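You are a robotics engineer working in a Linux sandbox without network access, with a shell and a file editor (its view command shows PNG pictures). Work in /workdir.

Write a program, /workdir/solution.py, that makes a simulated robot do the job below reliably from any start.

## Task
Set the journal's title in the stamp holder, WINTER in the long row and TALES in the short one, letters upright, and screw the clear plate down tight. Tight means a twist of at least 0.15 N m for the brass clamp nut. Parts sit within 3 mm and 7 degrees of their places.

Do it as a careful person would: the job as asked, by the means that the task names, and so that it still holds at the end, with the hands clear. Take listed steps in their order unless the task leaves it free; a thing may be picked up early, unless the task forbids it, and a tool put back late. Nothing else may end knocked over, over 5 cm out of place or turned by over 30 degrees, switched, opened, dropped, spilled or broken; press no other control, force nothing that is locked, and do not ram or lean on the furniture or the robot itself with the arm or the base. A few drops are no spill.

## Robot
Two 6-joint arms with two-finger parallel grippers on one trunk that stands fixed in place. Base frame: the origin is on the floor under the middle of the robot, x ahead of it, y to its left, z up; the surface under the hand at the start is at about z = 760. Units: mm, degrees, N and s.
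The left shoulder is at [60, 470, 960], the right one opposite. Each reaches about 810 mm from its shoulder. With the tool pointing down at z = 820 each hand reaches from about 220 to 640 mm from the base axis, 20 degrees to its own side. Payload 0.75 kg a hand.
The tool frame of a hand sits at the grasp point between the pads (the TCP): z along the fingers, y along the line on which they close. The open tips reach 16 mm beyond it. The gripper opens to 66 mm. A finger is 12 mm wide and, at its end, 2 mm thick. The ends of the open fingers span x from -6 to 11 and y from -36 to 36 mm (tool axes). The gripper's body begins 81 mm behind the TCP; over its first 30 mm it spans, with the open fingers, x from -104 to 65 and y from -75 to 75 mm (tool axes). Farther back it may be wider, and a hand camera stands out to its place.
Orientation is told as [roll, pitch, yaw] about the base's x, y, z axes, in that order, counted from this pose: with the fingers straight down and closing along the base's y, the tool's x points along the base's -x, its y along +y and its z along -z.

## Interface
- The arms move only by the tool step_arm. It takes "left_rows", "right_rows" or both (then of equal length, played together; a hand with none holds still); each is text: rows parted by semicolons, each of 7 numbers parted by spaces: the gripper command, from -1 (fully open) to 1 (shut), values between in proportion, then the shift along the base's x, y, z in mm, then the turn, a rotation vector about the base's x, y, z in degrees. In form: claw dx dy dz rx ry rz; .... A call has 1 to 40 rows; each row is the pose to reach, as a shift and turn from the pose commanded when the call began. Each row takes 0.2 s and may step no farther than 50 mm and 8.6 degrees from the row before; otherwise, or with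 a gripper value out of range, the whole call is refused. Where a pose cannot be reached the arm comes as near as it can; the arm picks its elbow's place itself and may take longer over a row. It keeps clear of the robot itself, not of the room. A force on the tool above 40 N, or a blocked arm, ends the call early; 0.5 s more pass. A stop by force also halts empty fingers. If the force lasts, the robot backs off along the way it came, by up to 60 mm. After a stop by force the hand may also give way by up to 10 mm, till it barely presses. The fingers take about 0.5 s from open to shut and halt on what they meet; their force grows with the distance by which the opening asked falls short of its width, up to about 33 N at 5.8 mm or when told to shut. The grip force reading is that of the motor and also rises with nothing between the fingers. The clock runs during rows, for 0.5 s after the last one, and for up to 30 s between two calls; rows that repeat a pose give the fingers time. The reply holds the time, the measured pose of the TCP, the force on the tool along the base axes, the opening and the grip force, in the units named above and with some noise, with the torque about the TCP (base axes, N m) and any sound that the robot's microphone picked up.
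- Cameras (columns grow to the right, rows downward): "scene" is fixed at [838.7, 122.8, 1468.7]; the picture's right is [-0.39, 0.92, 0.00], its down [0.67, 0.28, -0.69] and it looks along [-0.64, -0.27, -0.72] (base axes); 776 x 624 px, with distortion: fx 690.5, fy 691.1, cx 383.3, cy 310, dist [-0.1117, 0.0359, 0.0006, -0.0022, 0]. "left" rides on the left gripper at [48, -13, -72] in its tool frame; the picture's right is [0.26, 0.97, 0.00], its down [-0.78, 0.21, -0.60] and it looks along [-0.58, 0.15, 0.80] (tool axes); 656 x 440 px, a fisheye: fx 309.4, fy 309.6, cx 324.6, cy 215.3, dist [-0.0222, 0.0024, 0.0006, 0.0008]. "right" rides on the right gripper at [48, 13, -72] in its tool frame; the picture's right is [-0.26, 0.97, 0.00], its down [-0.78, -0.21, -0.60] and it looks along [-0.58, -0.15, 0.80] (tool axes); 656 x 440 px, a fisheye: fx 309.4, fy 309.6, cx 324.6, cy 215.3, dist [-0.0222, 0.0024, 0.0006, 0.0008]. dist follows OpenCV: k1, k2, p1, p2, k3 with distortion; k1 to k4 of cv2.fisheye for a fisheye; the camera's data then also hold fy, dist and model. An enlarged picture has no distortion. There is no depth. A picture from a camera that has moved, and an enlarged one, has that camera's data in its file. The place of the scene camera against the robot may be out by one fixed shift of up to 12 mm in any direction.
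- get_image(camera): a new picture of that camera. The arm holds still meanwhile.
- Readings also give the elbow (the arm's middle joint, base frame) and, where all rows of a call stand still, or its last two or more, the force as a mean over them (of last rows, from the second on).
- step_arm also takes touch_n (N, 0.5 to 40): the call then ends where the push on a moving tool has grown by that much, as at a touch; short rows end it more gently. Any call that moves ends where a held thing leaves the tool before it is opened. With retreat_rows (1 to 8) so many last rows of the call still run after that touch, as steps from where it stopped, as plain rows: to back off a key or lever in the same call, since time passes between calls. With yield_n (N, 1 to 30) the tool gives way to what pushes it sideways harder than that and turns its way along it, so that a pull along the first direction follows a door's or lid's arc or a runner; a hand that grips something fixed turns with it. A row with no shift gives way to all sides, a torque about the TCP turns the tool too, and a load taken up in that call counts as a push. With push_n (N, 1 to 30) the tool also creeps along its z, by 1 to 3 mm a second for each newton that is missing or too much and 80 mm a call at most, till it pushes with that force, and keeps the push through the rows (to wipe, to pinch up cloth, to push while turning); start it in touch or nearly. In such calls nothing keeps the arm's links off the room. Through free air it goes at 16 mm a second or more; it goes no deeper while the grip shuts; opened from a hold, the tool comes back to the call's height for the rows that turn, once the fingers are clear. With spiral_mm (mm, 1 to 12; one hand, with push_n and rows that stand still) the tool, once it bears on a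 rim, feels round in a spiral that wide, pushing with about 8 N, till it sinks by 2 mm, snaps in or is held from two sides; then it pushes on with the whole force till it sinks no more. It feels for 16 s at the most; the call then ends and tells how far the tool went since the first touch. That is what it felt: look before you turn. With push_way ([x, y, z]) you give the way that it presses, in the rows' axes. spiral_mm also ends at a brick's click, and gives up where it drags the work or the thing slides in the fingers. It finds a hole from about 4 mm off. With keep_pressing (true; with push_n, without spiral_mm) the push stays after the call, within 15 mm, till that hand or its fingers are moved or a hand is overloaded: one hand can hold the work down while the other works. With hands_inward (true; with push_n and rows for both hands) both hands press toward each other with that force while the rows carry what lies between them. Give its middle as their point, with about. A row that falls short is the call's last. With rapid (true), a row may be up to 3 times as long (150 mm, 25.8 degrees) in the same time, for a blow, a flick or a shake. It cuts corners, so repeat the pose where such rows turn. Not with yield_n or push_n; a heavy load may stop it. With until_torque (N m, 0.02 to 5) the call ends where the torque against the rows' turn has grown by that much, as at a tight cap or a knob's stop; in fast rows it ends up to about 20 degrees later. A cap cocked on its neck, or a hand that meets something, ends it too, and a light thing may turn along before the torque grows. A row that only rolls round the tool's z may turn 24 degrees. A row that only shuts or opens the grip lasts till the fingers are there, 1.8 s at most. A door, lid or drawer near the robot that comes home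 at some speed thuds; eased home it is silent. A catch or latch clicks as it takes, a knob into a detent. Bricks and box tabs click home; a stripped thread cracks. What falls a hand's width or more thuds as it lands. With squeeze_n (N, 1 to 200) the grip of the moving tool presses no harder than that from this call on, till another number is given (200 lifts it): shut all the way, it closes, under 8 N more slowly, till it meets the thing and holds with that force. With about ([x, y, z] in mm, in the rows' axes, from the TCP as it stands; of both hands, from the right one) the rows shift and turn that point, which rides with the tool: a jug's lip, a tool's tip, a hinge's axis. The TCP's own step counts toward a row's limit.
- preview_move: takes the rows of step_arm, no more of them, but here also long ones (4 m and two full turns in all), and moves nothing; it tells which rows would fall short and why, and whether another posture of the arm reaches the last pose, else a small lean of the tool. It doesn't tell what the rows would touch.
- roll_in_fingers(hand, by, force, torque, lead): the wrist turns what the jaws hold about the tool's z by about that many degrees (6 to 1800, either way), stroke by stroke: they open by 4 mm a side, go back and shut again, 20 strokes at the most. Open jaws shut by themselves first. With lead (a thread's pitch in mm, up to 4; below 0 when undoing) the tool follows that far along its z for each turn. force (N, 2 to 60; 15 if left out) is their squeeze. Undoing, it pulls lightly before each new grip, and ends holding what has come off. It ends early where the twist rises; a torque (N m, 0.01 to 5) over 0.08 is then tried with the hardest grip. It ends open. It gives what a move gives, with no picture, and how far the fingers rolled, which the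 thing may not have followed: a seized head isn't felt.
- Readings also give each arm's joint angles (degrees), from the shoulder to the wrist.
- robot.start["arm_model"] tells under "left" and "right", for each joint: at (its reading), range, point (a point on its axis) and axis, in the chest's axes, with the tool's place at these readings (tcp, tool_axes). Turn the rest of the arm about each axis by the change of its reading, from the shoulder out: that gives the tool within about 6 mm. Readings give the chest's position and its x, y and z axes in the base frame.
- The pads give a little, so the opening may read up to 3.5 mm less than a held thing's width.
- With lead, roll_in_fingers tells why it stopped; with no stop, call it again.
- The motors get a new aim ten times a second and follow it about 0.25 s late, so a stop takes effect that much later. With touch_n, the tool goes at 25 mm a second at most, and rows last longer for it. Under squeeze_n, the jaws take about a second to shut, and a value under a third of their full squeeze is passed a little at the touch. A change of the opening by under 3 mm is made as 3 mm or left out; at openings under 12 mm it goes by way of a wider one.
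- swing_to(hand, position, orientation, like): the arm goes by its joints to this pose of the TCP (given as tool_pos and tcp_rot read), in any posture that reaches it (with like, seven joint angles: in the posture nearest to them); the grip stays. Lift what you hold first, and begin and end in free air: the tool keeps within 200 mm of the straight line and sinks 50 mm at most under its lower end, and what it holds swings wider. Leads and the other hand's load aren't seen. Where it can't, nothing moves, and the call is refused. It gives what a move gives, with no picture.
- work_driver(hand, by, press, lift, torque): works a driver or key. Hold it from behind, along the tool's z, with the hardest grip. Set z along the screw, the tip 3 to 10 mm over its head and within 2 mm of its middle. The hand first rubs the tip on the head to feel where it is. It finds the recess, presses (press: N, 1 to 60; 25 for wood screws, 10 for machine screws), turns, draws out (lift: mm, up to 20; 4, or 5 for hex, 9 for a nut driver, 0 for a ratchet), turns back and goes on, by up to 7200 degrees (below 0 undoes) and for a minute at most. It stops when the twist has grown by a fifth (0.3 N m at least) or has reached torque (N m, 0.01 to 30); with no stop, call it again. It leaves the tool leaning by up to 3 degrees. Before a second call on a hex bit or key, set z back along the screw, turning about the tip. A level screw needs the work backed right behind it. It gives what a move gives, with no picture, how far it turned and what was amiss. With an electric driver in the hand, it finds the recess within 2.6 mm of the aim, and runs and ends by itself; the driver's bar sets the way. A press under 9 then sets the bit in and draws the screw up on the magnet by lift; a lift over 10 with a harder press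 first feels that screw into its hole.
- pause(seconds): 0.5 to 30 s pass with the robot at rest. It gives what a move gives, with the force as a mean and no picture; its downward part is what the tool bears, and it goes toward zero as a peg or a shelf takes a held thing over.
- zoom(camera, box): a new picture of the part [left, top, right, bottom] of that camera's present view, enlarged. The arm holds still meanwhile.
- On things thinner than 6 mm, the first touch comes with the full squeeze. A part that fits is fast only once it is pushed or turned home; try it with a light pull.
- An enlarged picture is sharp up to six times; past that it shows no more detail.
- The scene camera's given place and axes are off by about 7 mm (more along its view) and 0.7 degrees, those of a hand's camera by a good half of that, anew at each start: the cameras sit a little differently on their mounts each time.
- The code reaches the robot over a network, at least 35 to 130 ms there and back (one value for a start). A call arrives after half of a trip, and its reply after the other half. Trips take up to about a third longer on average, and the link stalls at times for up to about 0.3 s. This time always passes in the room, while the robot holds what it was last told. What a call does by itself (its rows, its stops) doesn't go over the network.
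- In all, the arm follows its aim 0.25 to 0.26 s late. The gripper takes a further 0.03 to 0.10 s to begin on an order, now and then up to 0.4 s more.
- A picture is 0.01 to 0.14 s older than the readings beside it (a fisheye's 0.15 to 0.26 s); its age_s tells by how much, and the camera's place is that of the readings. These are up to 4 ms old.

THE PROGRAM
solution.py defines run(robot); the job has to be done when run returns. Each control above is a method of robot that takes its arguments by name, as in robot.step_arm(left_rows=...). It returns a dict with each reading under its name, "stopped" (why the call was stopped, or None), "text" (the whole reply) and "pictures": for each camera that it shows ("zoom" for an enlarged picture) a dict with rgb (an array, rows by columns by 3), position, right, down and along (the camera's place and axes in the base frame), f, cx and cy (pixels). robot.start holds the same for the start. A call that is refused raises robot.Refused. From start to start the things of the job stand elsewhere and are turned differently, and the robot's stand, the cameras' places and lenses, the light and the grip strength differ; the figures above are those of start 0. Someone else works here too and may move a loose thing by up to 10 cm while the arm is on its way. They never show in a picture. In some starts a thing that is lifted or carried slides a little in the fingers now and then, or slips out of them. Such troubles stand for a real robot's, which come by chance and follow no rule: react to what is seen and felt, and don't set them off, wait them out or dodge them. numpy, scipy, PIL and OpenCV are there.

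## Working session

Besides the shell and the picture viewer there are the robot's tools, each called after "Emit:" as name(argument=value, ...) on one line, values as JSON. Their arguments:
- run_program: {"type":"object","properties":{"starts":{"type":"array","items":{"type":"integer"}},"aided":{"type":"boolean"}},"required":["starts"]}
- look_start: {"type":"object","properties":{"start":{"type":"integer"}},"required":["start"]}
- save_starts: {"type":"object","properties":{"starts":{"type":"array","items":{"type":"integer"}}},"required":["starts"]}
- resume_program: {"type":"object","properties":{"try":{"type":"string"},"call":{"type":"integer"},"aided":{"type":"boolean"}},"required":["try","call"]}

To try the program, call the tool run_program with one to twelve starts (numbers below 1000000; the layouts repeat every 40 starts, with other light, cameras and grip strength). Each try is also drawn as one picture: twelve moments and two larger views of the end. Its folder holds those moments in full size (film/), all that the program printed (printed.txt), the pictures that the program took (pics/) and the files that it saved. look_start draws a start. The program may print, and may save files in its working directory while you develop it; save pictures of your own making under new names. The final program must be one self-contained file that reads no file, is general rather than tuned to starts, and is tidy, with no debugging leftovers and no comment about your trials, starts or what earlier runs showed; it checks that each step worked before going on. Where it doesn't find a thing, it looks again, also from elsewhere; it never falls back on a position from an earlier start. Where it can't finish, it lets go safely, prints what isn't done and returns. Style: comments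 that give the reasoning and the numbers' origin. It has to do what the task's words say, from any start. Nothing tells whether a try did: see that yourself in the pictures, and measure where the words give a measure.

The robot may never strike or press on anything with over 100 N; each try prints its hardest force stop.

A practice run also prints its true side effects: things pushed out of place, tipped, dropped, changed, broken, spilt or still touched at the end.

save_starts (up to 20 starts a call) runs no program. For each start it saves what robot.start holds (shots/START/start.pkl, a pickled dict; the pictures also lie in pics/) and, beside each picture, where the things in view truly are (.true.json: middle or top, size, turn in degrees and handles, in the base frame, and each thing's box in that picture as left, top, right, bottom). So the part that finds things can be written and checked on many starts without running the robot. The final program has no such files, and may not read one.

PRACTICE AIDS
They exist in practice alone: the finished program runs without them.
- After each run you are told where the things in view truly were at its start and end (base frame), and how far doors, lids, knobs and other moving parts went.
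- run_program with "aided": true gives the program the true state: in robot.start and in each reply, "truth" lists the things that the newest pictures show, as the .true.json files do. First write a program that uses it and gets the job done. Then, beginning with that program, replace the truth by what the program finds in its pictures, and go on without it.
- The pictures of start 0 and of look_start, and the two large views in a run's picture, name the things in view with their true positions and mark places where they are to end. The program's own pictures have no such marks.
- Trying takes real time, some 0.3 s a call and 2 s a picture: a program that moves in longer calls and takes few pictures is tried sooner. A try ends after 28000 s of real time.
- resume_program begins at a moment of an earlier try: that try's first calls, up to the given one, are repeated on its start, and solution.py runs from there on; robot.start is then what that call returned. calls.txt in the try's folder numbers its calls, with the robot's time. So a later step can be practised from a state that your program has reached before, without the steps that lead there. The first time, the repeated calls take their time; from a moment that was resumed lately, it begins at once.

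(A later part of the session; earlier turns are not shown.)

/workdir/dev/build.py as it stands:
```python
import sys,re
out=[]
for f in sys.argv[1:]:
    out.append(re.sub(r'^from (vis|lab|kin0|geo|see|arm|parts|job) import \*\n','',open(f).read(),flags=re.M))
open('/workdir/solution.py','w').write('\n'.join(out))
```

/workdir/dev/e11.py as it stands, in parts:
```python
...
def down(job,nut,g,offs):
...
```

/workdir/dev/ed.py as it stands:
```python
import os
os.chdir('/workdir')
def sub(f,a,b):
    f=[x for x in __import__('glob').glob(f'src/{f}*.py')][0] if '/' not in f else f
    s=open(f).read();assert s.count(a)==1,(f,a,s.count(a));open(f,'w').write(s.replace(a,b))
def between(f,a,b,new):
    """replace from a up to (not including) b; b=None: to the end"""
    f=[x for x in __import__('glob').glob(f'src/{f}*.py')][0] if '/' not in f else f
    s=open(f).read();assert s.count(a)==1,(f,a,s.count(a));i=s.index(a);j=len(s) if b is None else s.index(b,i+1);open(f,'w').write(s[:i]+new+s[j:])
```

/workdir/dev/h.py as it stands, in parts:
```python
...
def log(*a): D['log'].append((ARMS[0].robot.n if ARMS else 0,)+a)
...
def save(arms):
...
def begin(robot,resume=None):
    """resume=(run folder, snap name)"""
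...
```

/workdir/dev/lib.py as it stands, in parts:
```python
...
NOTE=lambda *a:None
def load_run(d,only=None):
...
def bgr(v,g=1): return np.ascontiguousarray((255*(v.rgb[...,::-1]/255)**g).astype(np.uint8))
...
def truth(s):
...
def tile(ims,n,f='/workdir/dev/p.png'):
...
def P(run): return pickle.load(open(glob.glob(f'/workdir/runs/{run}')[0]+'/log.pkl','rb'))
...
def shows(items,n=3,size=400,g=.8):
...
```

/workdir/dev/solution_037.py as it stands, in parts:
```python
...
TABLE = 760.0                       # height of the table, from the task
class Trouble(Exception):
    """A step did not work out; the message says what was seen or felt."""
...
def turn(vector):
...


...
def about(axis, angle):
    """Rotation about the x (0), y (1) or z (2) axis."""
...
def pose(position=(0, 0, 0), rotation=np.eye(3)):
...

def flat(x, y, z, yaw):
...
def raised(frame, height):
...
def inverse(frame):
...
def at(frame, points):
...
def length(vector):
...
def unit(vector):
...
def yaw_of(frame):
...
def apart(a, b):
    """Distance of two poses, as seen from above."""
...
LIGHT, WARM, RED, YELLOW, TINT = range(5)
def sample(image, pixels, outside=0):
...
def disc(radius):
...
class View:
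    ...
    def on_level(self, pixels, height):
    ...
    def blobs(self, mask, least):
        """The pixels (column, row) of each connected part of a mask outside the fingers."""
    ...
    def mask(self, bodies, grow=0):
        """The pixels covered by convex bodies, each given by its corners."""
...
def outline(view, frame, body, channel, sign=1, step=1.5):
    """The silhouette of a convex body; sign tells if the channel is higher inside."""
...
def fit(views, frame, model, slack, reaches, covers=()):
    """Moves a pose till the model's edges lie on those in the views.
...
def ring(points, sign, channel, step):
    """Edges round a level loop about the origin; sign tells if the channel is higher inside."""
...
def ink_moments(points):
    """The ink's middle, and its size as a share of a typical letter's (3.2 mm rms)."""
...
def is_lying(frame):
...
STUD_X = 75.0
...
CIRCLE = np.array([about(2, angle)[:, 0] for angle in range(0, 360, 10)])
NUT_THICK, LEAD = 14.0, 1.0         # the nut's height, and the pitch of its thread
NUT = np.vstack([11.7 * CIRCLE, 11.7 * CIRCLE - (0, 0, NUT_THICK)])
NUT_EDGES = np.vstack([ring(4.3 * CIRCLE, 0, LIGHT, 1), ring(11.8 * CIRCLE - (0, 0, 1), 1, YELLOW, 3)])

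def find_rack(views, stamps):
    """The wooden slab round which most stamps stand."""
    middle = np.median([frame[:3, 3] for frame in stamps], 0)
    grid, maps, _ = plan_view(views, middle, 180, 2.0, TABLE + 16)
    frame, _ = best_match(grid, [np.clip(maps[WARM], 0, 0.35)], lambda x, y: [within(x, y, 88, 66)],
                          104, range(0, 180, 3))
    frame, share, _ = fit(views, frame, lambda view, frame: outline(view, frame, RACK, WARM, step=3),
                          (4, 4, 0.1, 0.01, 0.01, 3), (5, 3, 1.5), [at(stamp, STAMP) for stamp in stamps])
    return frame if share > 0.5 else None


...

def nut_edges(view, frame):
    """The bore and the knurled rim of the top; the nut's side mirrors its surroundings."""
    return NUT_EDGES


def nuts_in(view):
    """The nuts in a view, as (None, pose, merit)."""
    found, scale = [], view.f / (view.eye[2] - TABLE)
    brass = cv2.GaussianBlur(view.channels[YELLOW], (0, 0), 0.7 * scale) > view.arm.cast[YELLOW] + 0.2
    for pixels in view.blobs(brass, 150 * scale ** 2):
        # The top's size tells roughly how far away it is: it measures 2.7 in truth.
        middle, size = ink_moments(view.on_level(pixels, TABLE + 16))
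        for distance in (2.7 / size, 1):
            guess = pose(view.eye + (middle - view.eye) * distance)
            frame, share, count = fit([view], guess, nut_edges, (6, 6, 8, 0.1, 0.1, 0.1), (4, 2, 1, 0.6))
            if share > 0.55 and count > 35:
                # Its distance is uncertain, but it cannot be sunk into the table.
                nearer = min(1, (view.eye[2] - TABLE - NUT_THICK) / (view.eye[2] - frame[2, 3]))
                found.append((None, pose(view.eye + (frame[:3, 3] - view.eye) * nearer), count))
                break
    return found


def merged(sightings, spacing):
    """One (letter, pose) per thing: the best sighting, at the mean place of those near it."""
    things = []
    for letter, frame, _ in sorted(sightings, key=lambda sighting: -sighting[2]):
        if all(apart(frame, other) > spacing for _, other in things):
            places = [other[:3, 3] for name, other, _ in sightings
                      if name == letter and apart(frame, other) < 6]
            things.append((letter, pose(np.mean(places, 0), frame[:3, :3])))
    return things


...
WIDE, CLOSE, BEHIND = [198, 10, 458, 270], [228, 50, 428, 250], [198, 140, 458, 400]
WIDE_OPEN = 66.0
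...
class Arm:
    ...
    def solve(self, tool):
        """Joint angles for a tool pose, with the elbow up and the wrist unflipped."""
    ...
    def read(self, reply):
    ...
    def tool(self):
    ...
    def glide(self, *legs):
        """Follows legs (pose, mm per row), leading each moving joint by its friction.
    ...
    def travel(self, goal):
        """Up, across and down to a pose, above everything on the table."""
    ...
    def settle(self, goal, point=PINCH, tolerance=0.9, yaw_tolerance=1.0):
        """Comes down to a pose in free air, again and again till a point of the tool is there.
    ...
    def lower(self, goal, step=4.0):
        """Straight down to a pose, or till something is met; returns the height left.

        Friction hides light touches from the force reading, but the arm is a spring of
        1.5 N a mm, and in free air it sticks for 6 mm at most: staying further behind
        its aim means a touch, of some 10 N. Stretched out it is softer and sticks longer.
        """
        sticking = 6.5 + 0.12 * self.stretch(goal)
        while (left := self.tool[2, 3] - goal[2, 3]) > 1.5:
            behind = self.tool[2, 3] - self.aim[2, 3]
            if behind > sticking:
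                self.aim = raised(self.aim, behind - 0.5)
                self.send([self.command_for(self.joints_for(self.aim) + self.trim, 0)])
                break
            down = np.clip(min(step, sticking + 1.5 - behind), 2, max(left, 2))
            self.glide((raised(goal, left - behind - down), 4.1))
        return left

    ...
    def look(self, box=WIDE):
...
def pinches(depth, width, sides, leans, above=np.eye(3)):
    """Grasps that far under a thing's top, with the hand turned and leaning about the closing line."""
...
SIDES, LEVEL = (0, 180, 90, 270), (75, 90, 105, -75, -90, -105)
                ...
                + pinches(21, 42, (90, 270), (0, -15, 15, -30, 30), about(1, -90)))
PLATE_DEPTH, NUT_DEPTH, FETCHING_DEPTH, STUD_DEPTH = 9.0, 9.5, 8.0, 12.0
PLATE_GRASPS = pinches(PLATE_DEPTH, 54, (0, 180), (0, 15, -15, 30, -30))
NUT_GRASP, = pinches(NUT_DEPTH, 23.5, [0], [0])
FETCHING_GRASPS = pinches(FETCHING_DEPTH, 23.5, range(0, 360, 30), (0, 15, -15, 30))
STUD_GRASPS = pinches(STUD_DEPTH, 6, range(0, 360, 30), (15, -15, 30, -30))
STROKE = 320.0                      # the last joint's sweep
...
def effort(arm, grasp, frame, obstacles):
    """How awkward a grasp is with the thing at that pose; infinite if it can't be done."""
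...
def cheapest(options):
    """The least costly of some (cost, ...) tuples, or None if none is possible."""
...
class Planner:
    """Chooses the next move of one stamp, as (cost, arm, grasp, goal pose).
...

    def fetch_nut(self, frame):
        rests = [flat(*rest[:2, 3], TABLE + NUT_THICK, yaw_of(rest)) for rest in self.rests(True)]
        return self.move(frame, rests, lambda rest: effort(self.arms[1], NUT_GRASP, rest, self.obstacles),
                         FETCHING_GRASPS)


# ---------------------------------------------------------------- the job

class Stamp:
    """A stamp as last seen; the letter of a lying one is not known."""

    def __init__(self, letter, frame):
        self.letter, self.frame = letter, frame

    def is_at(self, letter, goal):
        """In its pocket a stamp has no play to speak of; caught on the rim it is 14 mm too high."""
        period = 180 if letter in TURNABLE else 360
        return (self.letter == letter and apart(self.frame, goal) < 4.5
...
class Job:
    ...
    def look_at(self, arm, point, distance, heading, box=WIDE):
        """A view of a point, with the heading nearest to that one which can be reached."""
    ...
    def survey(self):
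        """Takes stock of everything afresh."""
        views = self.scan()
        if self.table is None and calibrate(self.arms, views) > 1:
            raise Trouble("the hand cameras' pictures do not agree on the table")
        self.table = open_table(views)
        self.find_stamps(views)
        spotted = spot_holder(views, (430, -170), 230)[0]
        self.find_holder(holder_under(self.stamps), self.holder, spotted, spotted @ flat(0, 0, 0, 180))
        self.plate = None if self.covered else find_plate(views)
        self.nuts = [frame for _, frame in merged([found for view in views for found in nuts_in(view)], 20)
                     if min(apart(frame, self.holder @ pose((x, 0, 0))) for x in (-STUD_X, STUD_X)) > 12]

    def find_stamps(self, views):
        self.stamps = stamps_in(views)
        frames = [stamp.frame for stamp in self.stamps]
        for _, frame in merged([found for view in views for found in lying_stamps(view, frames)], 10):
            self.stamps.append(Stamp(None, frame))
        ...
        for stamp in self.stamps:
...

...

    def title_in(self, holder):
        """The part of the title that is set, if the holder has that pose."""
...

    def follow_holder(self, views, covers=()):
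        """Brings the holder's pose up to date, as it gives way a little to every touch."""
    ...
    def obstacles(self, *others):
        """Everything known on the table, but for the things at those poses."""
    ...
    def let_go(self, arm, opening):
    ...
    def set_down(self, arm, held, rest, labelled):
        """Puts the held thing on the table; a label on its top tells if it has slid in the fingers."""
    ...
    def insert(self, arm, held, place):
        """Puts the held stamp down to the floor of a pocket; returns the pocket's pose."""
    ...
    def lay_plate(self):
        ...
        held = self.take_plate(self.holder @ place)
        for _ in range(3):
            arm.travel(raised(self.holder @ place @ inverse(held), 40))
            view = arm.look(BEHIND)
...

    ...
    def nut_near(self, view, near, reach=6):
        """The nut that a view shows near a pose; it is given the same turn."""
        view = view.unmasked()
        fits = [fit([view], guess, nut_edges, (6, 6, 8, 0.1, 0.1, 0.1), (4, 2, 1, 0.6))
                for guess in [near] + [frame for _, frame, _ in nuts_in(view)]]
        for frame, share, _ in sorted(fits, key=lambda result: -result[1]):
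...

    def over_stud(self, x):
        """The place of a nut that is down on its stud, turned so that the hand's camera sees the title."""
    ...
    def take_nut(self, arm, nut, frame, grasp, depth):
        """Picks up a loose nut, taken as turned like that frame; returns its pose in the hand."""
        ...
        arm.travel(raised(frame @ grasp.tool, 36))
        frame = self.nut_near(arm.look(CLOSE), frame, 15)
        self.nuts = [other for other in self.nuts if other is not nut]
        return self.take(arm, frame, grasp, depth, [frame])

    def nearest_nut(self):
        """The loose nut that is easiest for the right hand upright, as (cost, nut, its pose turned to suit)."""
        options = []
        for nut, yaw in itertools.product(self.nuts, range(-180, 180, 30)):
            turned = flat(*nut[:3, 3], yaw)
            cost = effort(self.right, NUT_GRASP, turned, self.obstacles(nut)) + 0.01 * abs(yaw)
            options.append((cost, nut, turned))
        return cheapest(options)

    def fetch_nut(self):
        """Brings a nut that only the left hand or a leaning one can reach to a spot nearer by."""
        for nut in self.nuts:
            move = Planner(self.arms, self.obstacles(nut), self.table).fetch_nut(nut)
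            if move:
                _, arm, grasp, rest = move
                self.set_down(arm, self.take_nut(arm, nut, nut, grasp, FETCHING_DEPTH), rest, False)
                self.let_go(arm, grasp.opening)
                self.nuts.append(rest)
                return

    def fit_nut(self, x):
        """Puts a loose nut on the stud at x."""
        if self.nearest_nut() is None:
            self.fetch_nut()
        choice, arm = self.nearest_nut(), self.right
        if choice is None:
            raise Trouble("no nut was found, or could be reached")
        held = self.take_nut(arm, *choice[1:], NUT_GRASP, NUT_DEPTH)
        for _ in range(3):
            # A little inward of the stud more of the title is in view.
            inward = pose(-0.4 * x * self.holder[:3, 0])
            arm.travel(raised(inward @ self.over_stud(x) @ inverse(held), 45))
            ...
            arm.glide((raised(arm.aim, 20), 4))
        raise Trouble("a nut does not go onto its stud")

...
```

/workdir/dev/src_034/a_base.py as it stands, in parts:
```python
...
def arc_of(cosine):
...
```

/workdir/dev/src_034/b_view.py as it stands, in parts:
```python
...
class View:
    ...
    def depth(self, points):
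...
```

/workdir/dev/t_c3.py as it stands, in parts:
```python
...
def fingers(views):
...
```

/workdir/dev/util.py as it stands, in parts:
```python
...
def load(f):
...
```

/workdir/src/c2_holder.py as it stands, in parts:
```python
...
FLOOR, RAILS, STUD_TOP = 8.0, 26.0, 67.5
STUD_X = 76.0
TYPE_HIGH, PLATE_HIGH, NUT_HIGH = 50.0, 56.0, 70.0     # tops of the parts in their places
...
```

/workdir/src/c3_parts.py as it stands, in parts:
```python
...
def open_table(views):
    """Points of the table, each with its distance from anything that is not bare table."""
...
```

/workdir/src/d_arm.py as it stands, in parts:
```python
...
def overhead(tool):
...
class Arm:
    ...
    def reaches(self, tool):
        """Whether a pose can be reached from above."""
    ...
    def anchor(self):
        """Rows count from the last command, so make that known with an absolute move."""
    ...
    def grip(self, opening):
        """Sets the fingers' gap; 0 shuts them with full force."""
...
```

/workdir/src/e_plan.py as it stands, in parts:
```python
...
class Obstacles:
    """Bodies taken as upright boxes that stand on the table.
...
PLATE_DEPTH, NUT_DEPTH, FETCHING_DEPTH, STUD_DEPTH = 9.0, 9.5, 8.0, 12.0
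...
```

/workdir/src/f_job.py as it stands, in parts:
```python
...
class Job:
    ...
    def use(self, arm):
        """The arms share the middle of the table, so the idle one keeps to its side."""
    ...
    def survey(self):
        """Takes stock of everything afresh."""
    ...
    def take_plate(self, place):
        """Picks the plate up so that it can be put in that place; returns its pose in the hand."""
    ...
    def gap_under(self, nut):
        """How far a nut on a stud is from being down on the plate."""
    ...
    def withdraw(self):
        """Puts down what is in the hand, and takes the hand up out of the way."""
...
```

View /workdir/dev/p.png

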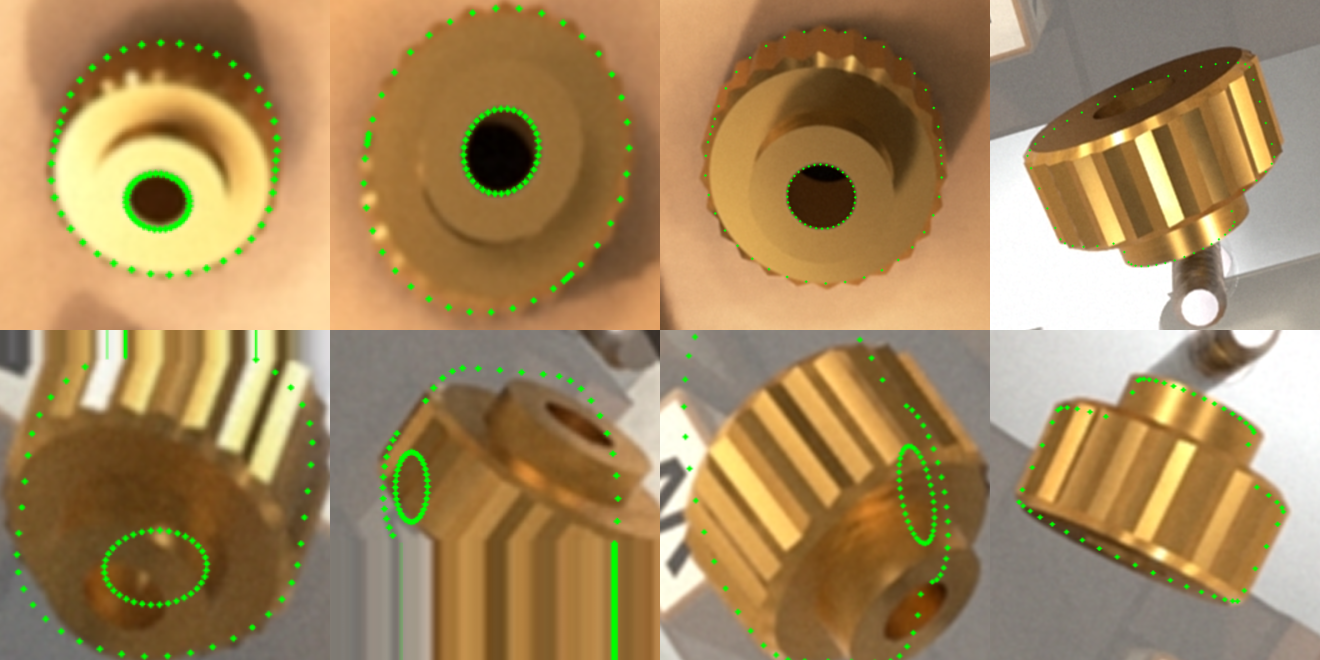

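```bash
cd /workdir/dev; mkdir -p src_037; cp ../src/*.py src_037/; cat > /tmp/e.py <<'E'
import sys;sys.path.insert(0,'/workdir/dev')
from ed import *
sub('c2','STUD_X = 76.0','STUD_X = 75.2')
between('c3','NUT = np.vstack([11.7','\n\ndef find_rack','''NUT, NUT_HEAD, NUT_HUB = (np.vstack([radius * CIRCLE - (0, 0, depth) for depth in depths]) for radius, *depths
                          in [(11.7, 0, NUT_THICK), (12, 0.5, 9.7), (6, 9.7, NUT_THICK)])
TOP_BORE, HUB_BORE = ring(4.3 * CIRCLE, 0, LIGHT, 1), ring(3.3 * CIRCLE - (0, 0, NUT_THICK), 0, LIGHT, 1)
NUT_TOP = np.vstack([TOP_BORE, ring(11.8 * CIRCLE - (0, 0, 1), 1, YELLOW, 3)])
''')
between('c3','def nut_edges','def merged','''def nut_pose(middle, yaw, tilt):
    """The pose of a nut by the middle of its head; tilt is 90 on its rim and 180 upside down."""
    return pose(middle, about(2, yaw) @ about(1, tilt)) @ pose((0, 0, 5))


def nut_top(view, frame):
    """The bore and the knurled rim of the top, which show even between the fingers."""
    return NUT_TOP


def nut_outline(view, frame):
    """The silhouette of head and hub, and the end of the bore that faces the camera."""
    facing = unit(at(inverse(frame), view.eye))[2]
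    rows = [] if abs(facing) < 0.4 else [TOP_BORE if facing > 0 else HUB_BORE]
    for part, other in ((NUT_HEAD, NUT_HUB), (NUT_HUB, NUT_HEAD)):
        edges = outline(view, frame, part, YELLOW, step=2)
        covered = sample(view.mask([at(frame, other)], 3), view.pixels(at(frame, edges[None, :, :3])))
        rows.append(edges[covered[0] == 0])
    return np.vstack(rows)


def brass_in(view):
    """Roughly where the things of brass in a view are, as (None, pose, merit)."""
    found, scale = [], view.f / (view.eye[2] - TABLE)
    brass = cv2.GaussianBlur(view.channels[YELLOW], (0, 0), 0.7 * scale) > view.arm.cast[YELLOW] + 0.2
    for pixels in view.blobs(brass, 150 * scale ** 2):
        # A nut's size is 2.7 in truth, which tells its distance; it cannot be under the table.
        middle, size = ink_moments(view.on_level(pixels, TABLE + 9))
        found.append((None, pose(view.eye + (middle - view.eye) * min(2.7 / size, 1)), len(pixels)))
    return found


def locate_nut(views, near):
    """The pose of the nut that views from several sides show near a place, any way up; or None."""
    weights, pulls = [], []
    for view in views:
        for _, spot, _ in sorted(brass_in(view), key=lambda found: apart(found[1], near))[:1]:
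            # Along the line of sight one view tells little.
            sight = unit(spot[:3, 3] - view.eye)
            weights.append(np.eye(3) - 0.99 * np.outer(sight, sight))
            pulls.append(weights[-1] @ spot[:3, 3])
    if not weights:
        return None
    middle = np.linalg.solve(sum(weights), sum(pulls))
    ways = [(0, 0), (0, 180)] + [(yaw, 90) for yaw in range(0, 360, 30)]
    fits = [fit(views, nut_pose(middle, *way), nut_outline, (6, 6, 6, 8, 8, 0.1), (4, 2, 1, 0.6)) for way in ways]
    frame, share, count = max(fits, key=lambda result: result[1])
    NOTE("locate nut", frame, share, count, np.array([result[1] for result in fits]))
    if share < 0.5 or count < 50:
        return None
    return raised(frame, max(0, TABLE - at(frame, np.vstack([NUT_HEAD, NUT_HUB]))[:, 2].min()))


''')
sub('d','''its aim means a touch, of some 10 N. Stretched out it is softer and sticks longer.
''','''its aim means a touch, of some 10 N. Stretched out it is softer and sticks longer;
        folded up it is so stiff that the force, under 6 N in free air, tells first.
''')
sub('d','if behind > sticking:','if behind > sticking or (behind > 2 and self.reply[self.side + "_ft_force"][2] > 12):')
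sub('e','9.0, 9.5, 8.0, 12.0','9.0, 9.5, 7.0, 12.0')
sub('e','''FETCHING_GRASPS = pinches(FETCHING_DEPTH, 23.5, range(0, 360, 30), (0, 15, -15, 30))
''','''# A nut that has fallen over is righted like a stamp, by a quarter turn at a time.
RIGHTING_GRASPS = pinches(FETCHING_DEPTH, 23.5, (0, 180), (45, -45))
FETCHING_GRASPS = (pinches(FETCHING_DEPTH, 23.5, (0, 180), (0, 15, -15, 30, 135, -135) + LEVEL)
                   + RIGHTING_GRASPS)
''')
between('e','    def fetch_nut(self, frame):',None,'''    def fetch_nut(self, frame):
        """A nut's move, followed by its present pose turned about its axis to suit the grasp."""
        def moving(tilt, height, onward):
            rests = [nut_pose((*rest[:2, 3], TABLE + height), yaw_of(rest), tilt) for rest in self.rests(True)]
            starts = [frame @ flat(0, 0, 0, spin) for spin in range(0, 360, 30)]
            moves = [self.move(start, rests, onward, FETCHING_GRASPS) for start in starts]
            return cheapest(move + (start,) for move, start in zip(moves, starts) if move)

        def taking(rest):
            return effort(self.arms[1], NUT_GRASP, rest, self.obstacles)

        def righting(rest):
            return min(effort(self.arms[1], grasp, rest, self.obstacles) for grasp in RIGHTING_GRASPS)

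        # The head's middle is 9 mm high if the nut is upright, and 12 mm if on its rim.
        return moving(0, 9, taking) or moving(90, 12, righting)
''')
between('f','        self.nuts = [frame for _, frame in merged','\n    def find_stamps','''        self.nuts = []
        for _, spot in merged([found for view in views for found in brass_in(view)], 20):
            self.find_nut(spot)
''')
sub('f','''    def title_in(self, holder):''','''    def find_nut(self, near):
        """Looks at a place from three sides, and takes a loose nut that is there into stock."""
        for arm in (self.right, self.left):
            arm.opening = WIDE_OPEN
            views = [view for heading in (0, 120, -120) for view in self.look_at(arm, near[:3, 3], 175, heading)]
            if views:
                break
        nut = locate_nut(views, near)
        if nut is not None and all(apart(nut, other) > 10 for other in self.nuts):
            studs = [self.holder @ pose((x, 0, 0)) for x in (-STUD_X, STUD_X)]
            if is_lying(nut) or all(apart(nut, stud) > 10 for stud in studs):
                self.nuts.append(nut)

    def title_in(self, holder):''')
sub('f','''        """The nut that a view shows near a pose; it is given the same turn."""''','''        """The upright nut that a view shows near a pose; it is given the same turn."""''')
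sub('f','fit([view], guess, nut_edges,','fit([view], guess, nut_top,')
sub('f','for guess in [near] + [frame for _, frame, _ in nuts_in(view)]]','for guess in [near] + [frame for _, frame, _ in brass_in(view)]]')
sub('f','''        frame = self.nut_near(arm.look(CLOSE), frame, 15)
''','''        if not is_lying(frame):
            frame = self.nut_near(arm.look(CLOSE), frame, 15)
''')
between('f','    def nearest_nut(self):','        held = self.take_nut(arm, *choice','''    def nearest_nut(self):
        """The upright nut that is easiest for the right hand, as (cost, nut, its pose turned to suit)."""
        options = []
        for nut, yaw in itertools.product(self.nuts, range(-180, 180, 30)):
            if not is_lying(nut):
                turned = flat(*nut[:3, 3], yaw)
                cost = effort(self.right, NUT_GRASP, turned, self.obstacles(nut)) + 0.01 * abs(yaw)
                options.append((cost, nut, turned))
        return cheapest(options)

    def fetch_nut(self):
        """Brings a nut that is out of easy reach, or has fallen over, to a free spot nearby."""
        for nut in self.nuts:
            move = Planner(self.arms, self.obstacles(nut), self.table).fetch_nut(nut)
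            if move:
                _, arm, grasp, rest, frame = move
                self.set_down(arm, self.take_nut(arm, nut, frame, grasp, FETCHING_DEPTH), rest, False)
                self.let_go(arm, grasp.opening)
                self.find_nut(rest)
                return

    def fit_nut(self, x):
        """Puts a loose nut on the stud at x."""
        # One that is upside down takes three moves at worst: nearer by, onto its rim, upright.
        for _ in range(3):
            if self.nearest_nut() is None:
                self.fetch_nut()
        choice, arm = self.nearest_nut(), self.right
        if choice is None:
            raise Trouble("no nut was found, or could be reached")
''')
between('f','''        for _ in range(3):
            # A little inward of the stud''','        raise Trouble("a nut does not go onto','''        # The bore leaves a millimetre round the stud, and the aim scatters by nearly as much. So
        # after two misses the nut is tried to each side; stirring would tip it in the fingers.
        for aside in ((0, 0), (0, 0), (0, -0.9), (0, 0.9), (-0.9, 0), (0.9, 0)):
            # A little inward of the stud more of the title is in view.
            inward = pose(-0.4 * x * self.holder[:3, 0])
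            arm.travel(raised(inward @ self.over_stud(x) @ inverse(held), 45))
            view = arm.look(WIDE)
            held = inverse(view.tool) @ self.nut_near(view, view.tool @ held, 10)
            self.follow_holder([view], [at(view.tool @ held, NUT)])
            goal = self.over_stud(x) @ pose((*aside, 0)) @ inverse(held)
            arm.travel(raised(goal, 45))
            arm.settle(raised(goal, 20), held[:3, 3], 0.7)
            arm.lower(raised(goal, 3.5), 3)
            # On the thread the nut is seen 5 to 7.7 mm over its place, on the stud's tip 9 and more.
            view = arm.look(CLOSE)
            nut = self.nut_near(view, view.tool @ held)
            NOTE("nut left", arm.tool[2, 3] - goal[2, 3], self.gap_under(nut), 0, inverse(self.over_stud(x)) @ nut)
            if self.gap_under(nut) < 8.3:
                self.let_go(arm, NUT_GRASP.opening + 8)
                return
            arm.glide((raised(arm.aim, 20), 4))
''')
E
python3 /tmp/e.py; cat > t_n5.py <<'E'
from lib import *
# candidates per survey, and nut_near old against new on the logged close views
import importlib.util
old={};exec(open('solution_037.py').read(),old)
for d in sorted(glob.glob('/workdir/runs/03[49]_start*/log.pkl')):
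    r=d.split('/')[-2];D=P(r);first=[l[0] for l in D['log'] if l[1] in('move',) or l[1:3]==('begin','draw_holder')][0]
    D,A,V=load_run(r,lambda i,p:p['extra']['call']<=first and 'scan' in p['extra']['who'])
    S=merged([f for v in V for f in brass_in(v)],20);N=merged([f for v in V for f in old['nuts_in'](v)],20)
    print(r,len(V),*['%s'%(min((s[1][:3,3]-n[1][:3,3] for n in N),key=length).round().astype(int)) for s in S])
E
python3 t_n5.py
```

```text
034_start161 20 [ -97 -107  204] [-152  -84  128] [ -8 147  80] [-72 163 187] [ 0  0 -5] [-121 -117   -5] [ 0 -1 -8] [  36 -144   53] [29 75 -4] [ 3  0 -5] [  9 250  -5]
034_start162 20 [ -89 -100  207] [  38 -157   88] [-21 138 102] [ 1  1 -5] [108  87 186] [ 0 -1 -3] [167 194  68] [ 49 121  -5] [ 3 -1 -5]
034_start164 20 [  61 -111  193] [ 97  44 147] [-1  0 -5] [  0   0 -11] [121 157 114] [ 68  55 172]
034_start166 20 [ -94 -112  209] [-137  -93   77] [ 30  72 -41] [-75  88 148] [ 0  0 -5] [-3 -8  9] [  57 -159   20] [ 1 -1 -1] [ 2  0 -5]
034_start168 20 [223 -46 178] [255  35 134] [-2 -6  5] [276 153 107] [ 0  1 -9] [244  53 132]
034_start171 20 [  62 -117  211] [ 21 -94 103] [15 76 -7] [-70  90 144] [ 0 -2  0] [ 1 -1 -6] [  55 -225  -15] [ 1 -1  0] [ -6 -42  -6]
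034_start172 20 [  91 -102  200] [-25 143 127] [ 48 -81 107] [ 70 -55 108] [-63 158 187] [ 0  0 -6] [ 6 -4 11] [  78 -166   -5] [ 11 244  -5] [ 2 -1 -5]
034_start173 20 [  62 -113  189] [110  37 125] [-1  1 -3] [123 153 119] [ -5 -12  12] [ 4 12  7] [ 87  54 143]
034_start174 20 [216 -13 177] [228  41 153] [ 0  4 -3] [257 160 124] [ 1  0 -5] [229  62 134]
034_start178 20 [221 -61 176] [262  36 121] [-4 -5  3] [ 1  1 -4] [293 156  66] [248  56 125]
034_start180 20 [ 28 -80 197] [ 0  0 -5] [-1  0 -2]
034_start185 20 [-90 -62 202] [-47  80 128] [106 103 177] [ 0  0 -5] [-3 -4  1] [ 2  1 -5]
039_start320 20 [ 201 -120  203] [157 -97  95] [332  63  13] [243  74 177] [ 0  1 -4] [ -7 -14  16] [294  57  40] [ 343 -159   33]
039_start322 20 [ -98 -102  201] [-19 141 104] [-121  -55  111] [ -63 -122  145] [ 1  1 -5] [ -77 -137  121] [111  90 190] [ -54 -157  117] [ 1 -1 -9] [  1 253  26] [ -91 -191   45] [ 2 -1 -5] [ 49 121  -5] [  72 -167   -5]
039_start328 20 [222 -46 176] [255  35 130] [-3 -8  9] [276 152 106] [3 1 0] [247  53 123]
039_start333 20 [  62 -112  191] [107  37 134] [ 1 -1 -5] [120 152 130] [-4 -8  9] [ 5 13  4] [ 87  55 148]
039_start336 20 [204 -13 175] [272  43  91] [-4 -8  8] [ 2  1 -2] [291 154  56] [222  51 150]
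039_start338 20 [224 -54 190] [260  38 128] [-2  1 -3] [ 2  1 -2] [281 149 103] [234  55 150]
039_start341 20 [  93 -119  182] [ 0  0 -5] [153  42  97] [ 0  0 -5] [163 155  80] [111  51 146]
039_start346 20 [ -94 -104  203] [-121  -34  147] [-29 147 125] [-132  -96   52] [-68 165 189] [ 0  0 -4] [ 1 -2 -5] [  73 -166   -5] [ -4 259  37] [ 49 122  -5] [ 1  0 -3]
039_start350 20 [ -95 -102  209] [ 49 -98  94] [-24 143 109] [ 68 -70  97] [-71 161 191] [ 0  0 -4] [ 8  7 12] [  0 255  28] [ 3 -1 -4] [ 50 122  -5]
039_start353 20 [  66 -200  214] [   3 -160  176] [  38 -103  185] [115  47 155] [ 0 -8 10] [ 1  1 -3] [133 205 140] [ 96  66 184] [ 141 -300   25] [164 -53  -2]
039_start355 20 [ 75 -62 203] [-78  81 151] [ 1  0 -5] [-59 204 145] [-5 -7  6] [ 3  3 -8] [-62 117 110]
039_start359 20 [  76 -121  203] [199 131  23] [116 147 177] [ 1  0 -6] [ 6  5 10] [ -7 -27  26] [ 255 -162   -7] [  51 -122   -7]
```

```bash
cd /workdir/dev; cat > t_n6.py <<'E'
from lib import *
old={};exec(open('solution_037.py').read(),old);rows=[];ims=[]
for d in sorted(glob.glob('/workdir/runs/03[149]_start*/log.pkl')):
    r=d.split('/')[-2];D=P(r);first=[l[0] for l in D['log'] if l[1] in('move',) or l[1:3]==('begin','draw_holder')][0]
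    D,A,V=load_run(r,lambda i,p:p['extra']['call']<=first and 'scan' in p['extra']['who'])
    N=merged([f for v in V for f in old['nuts_in'](v)],20)
    for vi,view in enumerate(V):
        scale=view.f/(view.eye[2]-TABLE);Y=cv2.GaussianBlur(view.channels[YELLOW],(0,0),.7*scale)-view.arm.cast[YELLOW]
        for px in view.blobs(Y>.2,150*scale**2):
            middle,size=ink_moments(view.on_level(px,TABLE+9));p=view.eye+(middle-view.eye)*min(2.7/size,1)
            fill=len(px)/(2*np.pi*np.mean(length(px-px.mean(0))**2))
            c=px.mean(0);k=[i for i,n in enumerate(N) if length(view.pixels(n[1][:3,3])-c)<14*scale]
            m=np.zeros(Y.shape,np.uint8);m[px[:,1],px[:,0]]=1;ringm=(cv2.dilate(m,disc(4*scale))>cv2.dilate(m,disc(2*scale)))
            step=np.median(Y[m>0])-np.median(Y[ringm]);rows.append((bool(k),size,p[2]-TABLE,fill,step,np.median(Y[m>0]),hash((r,k[0])) if k else 0))
R=np.array(rows);pickle.dump(R,open('blob.pkl','wb'))
for t in(1,0):
    q=R[R[:,0]==t];print(t,len(q))
    for i,n in enumerate(('size','z','fill','step','Y'),1): print(' ',n,np.percentile(q[:,i],[0,2,10,50,90,98,100]))
E
python3 t_n6.py
```

```text
1 206
  size [1.7  2.08 2.49 2.75 3.   3.12 3.33]
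  z [ 9.    9.    9.   13.91 33.73 41.89 56.64]
  fill [0.53 0.6  0.71 0.84 0.97 1.   1.  ]
  step [0.18 0.2  0.22 0.27 0.36 0.44 0.69]
  Y [0.23 0.24 0.25 0.28 0.36 0.44 0.73]
0 168
  size [ 1.36  1.52  2.62  5.87 14.8  18.24 18.61]
  z [  9.     9.     9.   146.08 214.89 223.7  228.9 ]
  fill [0.04 0.06 0.08 0.5  0.67 0.93 0.95]
  step [0.03 0.22 0.3  0.4  0.58 0.65 1.16]
  Y [0.21 0.26 0.29 0.38 0.45 0.65 0.77]
```

```bash
cd /workdir/dev; python3 - <<'E'
import pickle,numpy as np
np.set_printoptions(precision=2,suppress=True)
R=pickle.load(open('blob.pkl','rb'))
for smax,fmin in((4.2,0),(4.2,.5),(4.2,.55),(4.2,.6),(4.5,.5)):
    ok=(R[:,1]<smax)&(R[:,3]>fmin);print(smax,fmin,'true kept',ok[R[:,0]==1].mean().round(3),'nuts',len(set(R[ok&(R[:,0]==1),6])),'of',len(set(R[R[:,0]==1,6])),'false kept',ok[R[:,0]==0].sum())
print(R[(R[:,0]==0)&(R[:,1]<4.5)&(R[:,3]>.5),1:6])
E
```

```text
4.2 0 true kept 1.0 nuts 78 of 78 false kept 51
4.2 0.5 true kept 1.0 nuts 78 of 78 false kept 36
4.2 0.55 true kept 0.995 nuts 77 of 78 false kept 35
4.2 0.6 true kept 0.981 nuts 74 of 78 false kept 28
4.5 0.5 true kept 1.0 nuts 78 of 78 false kept 38
[[  3.27  51.16   0.68   0.58   0.32]
 [  3.17  45.05   0.56   0.4    0.32]
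 [  1.92   9.     0.61   0.56   0.3 ]
 [  3.05  36.61   0.89   0.33   0.39]
 [  4.4  101.94   0.62   0.6    0.33]
 [  1.9    9.     0.81   0.25   0.3 ]
 [  1.73   9.     0.94   0.64   0.45]
 [  3.11  41.93   0.6    0.4    0.4 ]
 [  3.54  66.92   0.53   0.39   0.36]
 [  2.53   9.     0.62   0.61   0.34]
 [  2.72  10.5    0.61   0.63   0.64]
 [  4.11  94.23   0.74   0.39   0.4 ]
 [  4.37 102.05   0.63   0.57   0.31]
 [  3.51  66.83   0.59   0.59   0.33]
 [  1.54   9.     0.95   0.56   0.41]
 [  4.03  90.93   0.58   0.51   0.27]
 [  3.    34.47   0.58   0.27   0.29]
 [  2.66   9.     0.95   0.36   0.39]
 [  3.09  41.01   0.65   0.34   0.34]
 [  3.22  49.25   0.92   0.29   0.39]
 [  2.65   9.     0.62   0.31   0.3 ]
 [  1.49   9.     0.61   0.2    0.26]
 [  3.32  57.07   0.57   0.35   0.36]
 [  3.47  64.17   0.62   0.76   0.77]
 [  3.04  36.64   0.91   0.39   0.41]
 [  2.49   9.     0.74   0.4    0.26]
 [  2.11   9.     0.72   0.35   0.28]
 [  1.36   9.     0.91   0.39   0.23]
 [  3.55  66.4    0.63   0.54   0.29]
 [  2.63   9.     0.66   0.42   0.38]
 [  1.52   9.     0.92   0.49   0.33]
 [  1.48   9.     0.92   0.58   0.4 ]
 [  3.07  40.14   0.59   0.42   0.4 ]
 [  2.74  12.78   0.65   0.38   0.38]
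 [  2.65   9.     0.69   0.57   0.32]
 [  2.6    9.     0.65   0.44   0.3 ]
 [  1.66   9.     0.64   0.61   0.34]
 [  3.09  39.28   0.93   0.36   0.4 ]]
```

```bash
cd /workdir/dev; cat > /tmp/e.py <<'E'
import sys;sys.path.insert(0,'/workdir/dev')
from ed import *
between('c3','        # A nut\'s size is 2.7','    return found\n\n\ndef locate','''        # A nut fills most of the disc of its spread. Its size, 2.7 in truth, tells its distance.
        if len(pixels) > np.pi * pixels.var(0).sum():
            middle, size = ink_moments(view.on_level(pixels, TABLE + 9))
            found.append((None, pose(view.eye + (middle - view.eye) * min(2.7 / size, 1)), len(pixels)))
''')
sub('f','''        for _, spot in merged([found for view in views for found in brass_in(view)], 20):
''','''        # What seems to be higher up than a nut can lie is in truth larger than one.
        brass = [found for view in views for found in brass_in(view) if found[1][2, 3] < TABLE + 95]
        for _, spot in merged(brass, 20):
''')
E
python3 /tmp/e.py; cat > t_n5.py <<'E'
from lib import *
old={};exec(open('solution_037.py').read(),old);ims=[]
for d in sorted(glob.glob('/workdir/runs/039_start*/log.pkl')):
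    r=d.split('/')[-2];D=P(r);first=[l[0] for l in D['log'] if l[1] in('move',) or l[1:3]==('begin','draw_holder')][0]
    D,A,V=load_run(r,lambda i,p:p['extra']['call']<=first and 'scan' in p['extra']['who'])
    B=[(f,v) for v in V for f in brass_in(v) if f[1][2,3]<855];S=merged([f for f,v in B],20);N=merged([f for v in V for f in old['nuts_in'](v)],20)
    print(r,*[s[1][:3,3].round().astype(int) for s in S],'old',*[s[1][:3,3].round().astype(int) for s in N])
    for s in S:
        if s[1][1,3]>-280:
            f,v=min(B,key=lambda b:apart(b[0][1],s[1]));ims.append(cv2.getRectSubPix(bgr(v),(200,200),tuple(map(float,v.pixels(f[1][:3,3])))))
tile(ims[:18],6)
E
python3 t_n5.py
```

```text
039_start320 [ 657 -280  797] [ 325 -341  780] [ 330 -429  800] [ 632 -358  824] [ 681 -574  817] old [ 325 -342  783] [ 337 -414  784]
039_start322 [ 452 -358  769] [ 514 -536  769] [ 309 -445  775] [ 630 -428  769] [ 676 -306  769] [ 699 -594  769] old [ 308 -444  784] [ 451 -359  774] [ 627 -427  774]
039_start328 [ 310 -449  796] [ 316 -507  780] old [ 314 -441  787] [ 313 -508  781]
039_start333 [ 471 -452  769] [ 314 -452  797] [ 323 -431  792] old [ 470 -451  774] [ 318 -445  788]
039_start336 [ 319 -445  796] [ 338 -540  779] old [ 336 -542  781] [ 323 -437  787]
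039_start338 [ 310 -438  784] [ 316 -498  777] old [ 311 -438  787] [ 314 -498  779]
039_start341 [ 446 -438  769] [ 319 -552  771] old [ 446 -439  774] [ 319 -552  776]
039_start346 [ 500 -525  826] [ 319 -348  778] [ 309 -406  779] [ 705 -595  769] [ 681 -307  769] [ 633 -429  771] old [ 309 -404  784] [ 319 -349  782] [ 632 -428  774]
039_start350 [ 442 -420  771] [ 316 -364  800] [ 636 -431  770] [ 683 -308  769] old [ 442 -420  775] [ 308 -372  787] [ 633 -431  774]
039_start353 [ 470 -337  784] [ 305 -306  780] [ 611 -630  800] [ 634 -382  773] old [ 305 -307  783] [ 470 -329  775]
039_start355 [ 468 -475  769] [ 315 -443  794] [ 641 -468  771] old [ 467 -476  774] [ 320 -436  789] [ 639 -471  779]
039_start359 [ 652 -292  799] [ 455 -423  770] [ 513 -541  769] [ 321 -379  793] [ 307 -411  809] [ 708 -585  769] old [ 314 -384  783] [ 454 -423  776]
```

View /workdir/dev/p.png

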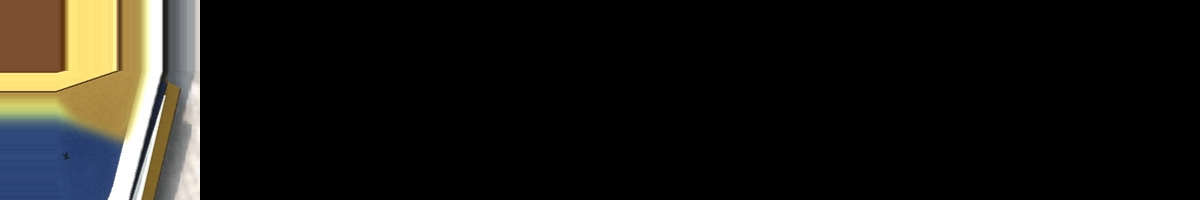

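```bash
cd /workdir/dev; cat > t.py <<'E'
from lib import *
ims=[]
for r,pts in(('039_start322',[(630,-428,769),(514,-536,769),(699,-594,769)]),('039_start346',[(633,-429,771)]),('039_start355',[(641,-468,771)]),('039_start353',[(611,-630,800)])):
    D,A,V=load_run(r,lambda i,p:i<20)
    for p in pts:
        B=[(f,v) for v in V for f in brass_in(v)];f,v=min(B,key=lambda b:length(b[0][1][:2,3]-p[:2]));im=bgr(v);cv2.circle(im,tuple(v.pixels(f[1][:3,3]).astype(int).tolist()),45,(0,255,0),2);ims.append(cv2.resize(im,(400,400),interpolation=cv2.INTER_AREA))
tile(ims,3)
for t in truth(2):
    if 'stamp' not in t['name']: print(t['name'],t['centre'],t.get('size'))
E
python3 t.py
```

```text
clear clamp plate [387.0, -355.0, 779.0] [180.0, 54.0, 6.0]
brass clamp nut [460.0, -359.0, 767.0] [24.0, 23.0, 14.0]
brass clamp nut [317.0, -442.0, 775.0] [24.0, 23.0, 14.0]
```

View /workdir/dev/p.png

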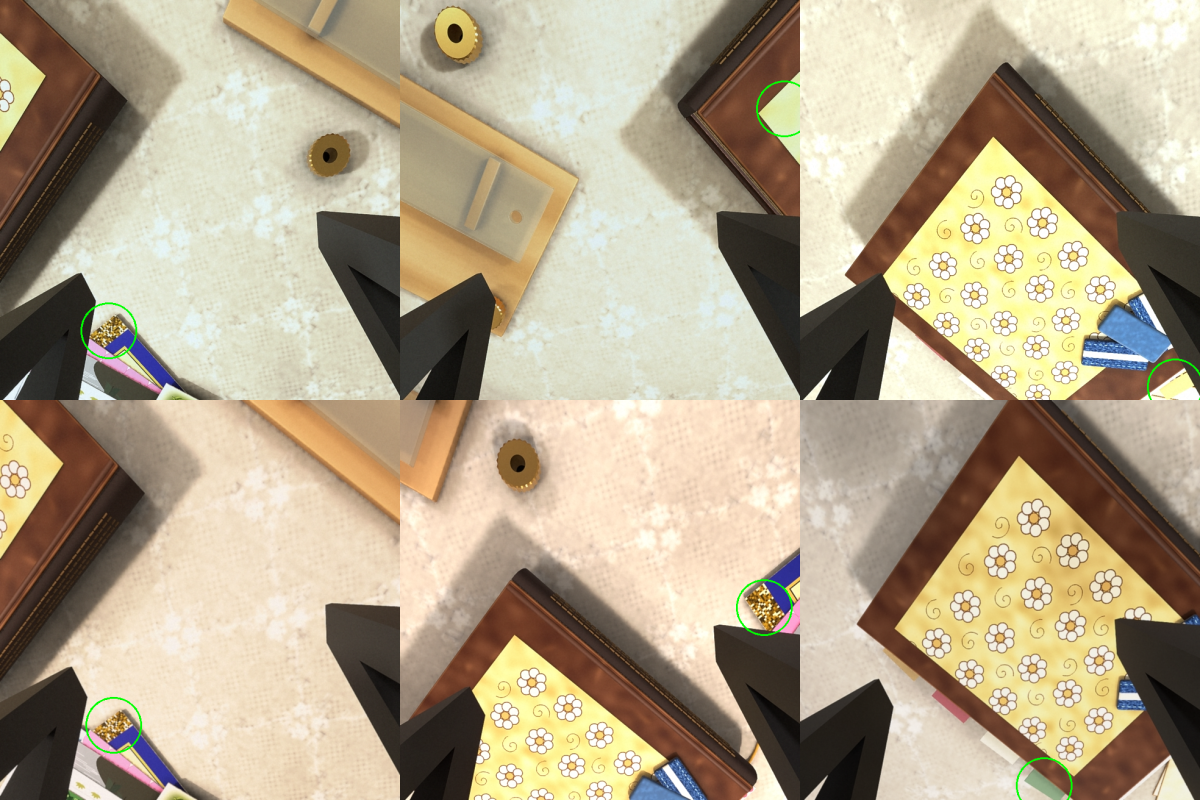

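```bash
cd /workdir/dev; cat > e12.py <<'E'
def drop_nuts(job,lean):
    arm=job.right;done=[]
    for k in range(2):
        c=job.nearest_nut()
        if c is None: break
        job.take_nut(arm,*c[1:],NUT_GRASP,NUT_DEPTH)
        g=overhead(arm.aim);g=raised(g,-30*k);g=g@pose(rotation=about(1,lean*(-1)**k))
        arm.travel(g if arm.reaches(g) else overhead(arm.aim));arm.grip(40);job.load=None;log('dropped',arm.tool)
def right_all(job):
    for k in range(5):
        job.nuts.sort(key=lambda n:not is_lying(n))
        if not job.nuts or not is_lying(job.nuts[0]): return
        log('fetch',job.nuts[0]);t=time.process_time();job.fetch_nut();log('fetched',time.process_time()-t)
def guarded(job,f,*a):
    try: f(*a)
    except (Trouble,job.right.robot.Refused) as t:
        log('trouble',str(t));print('T',str(t)[:50])
        with contextlib.suppress(Trouble,job.right.robot.Refused): job.withdraw()
def drop_plate(job):
    job.take_plate(job.holder@pose((0,0,PLATE_HIGH)));a=job.right;a.travel(overhead(a.aim));a.grip(66);job.load=None;log('dropped plate',a.tool)
def run(robot):
    job=begin(robot)
    try:
        for arm in job.arms: job.use(arm).anchor()
        job.survey()
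        for lean in (0,35):
            guarded(job,drop_nuts,job,lean);guarded(job,job.survey);guarded(job,right_all,job)
            print([int(arc_of(n[2,2])) for n in job.nuts])
        guarded(job,drop_plate,job);guarded(job,job.survey);log('plate found',job.plate)
        guarded(job,job.take_plate,job.holder@pose((0,0,PLATE_HIGH)));guarded(job,job.withdraw)
    except Exception: print(traceback.format_exc()[-500:])
    finally: save(job.arms)
E
python3 build.py ../src/*.py h.py e12.py; cat > t.py <<'E'
from lib import *
D,A,V=load_run('039_start338',lambda i,p:800<p['extra']['call']<900)
NOTE=lambda *a:print(*a[2:])
p=pose((351,-487,775));W=[v for v in V if v.shows(np.array([[p[:3,3]]]))[0,0] and v.depth(p[:3,3])>0]
t=time.time();n=locate_nut(W,p);print(n,time.time()-t,len(W))
arms=[A['left'],A['right']];tb=open_table(V);pl=Planner(arms,Obstacles([]),tb)
for k in range(2):
    t=time.time();m=pl.fetch_nut(n);print(m[0],m[1].side,m[3][:3,3],m[3][:3,2],time.time()-t);n=m[3]
E
python3 t.py
```

```text
[[  -1.     -0.     -0.01  347.59]
 [   0.      1.     -0.02 -485.45]
 [   0.01   -0.02   -1.    770.42]
 [   0.      0.      0.      1.  ]] 1.0012848377227783 3
37.36874623526214 right [ 308. -123.  772.] [0. 1. 0.] 1.6185312271118164
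46.9126412127711 right [260. -64. 774.] [0. 0. 1.] 0.4591357707977295
```

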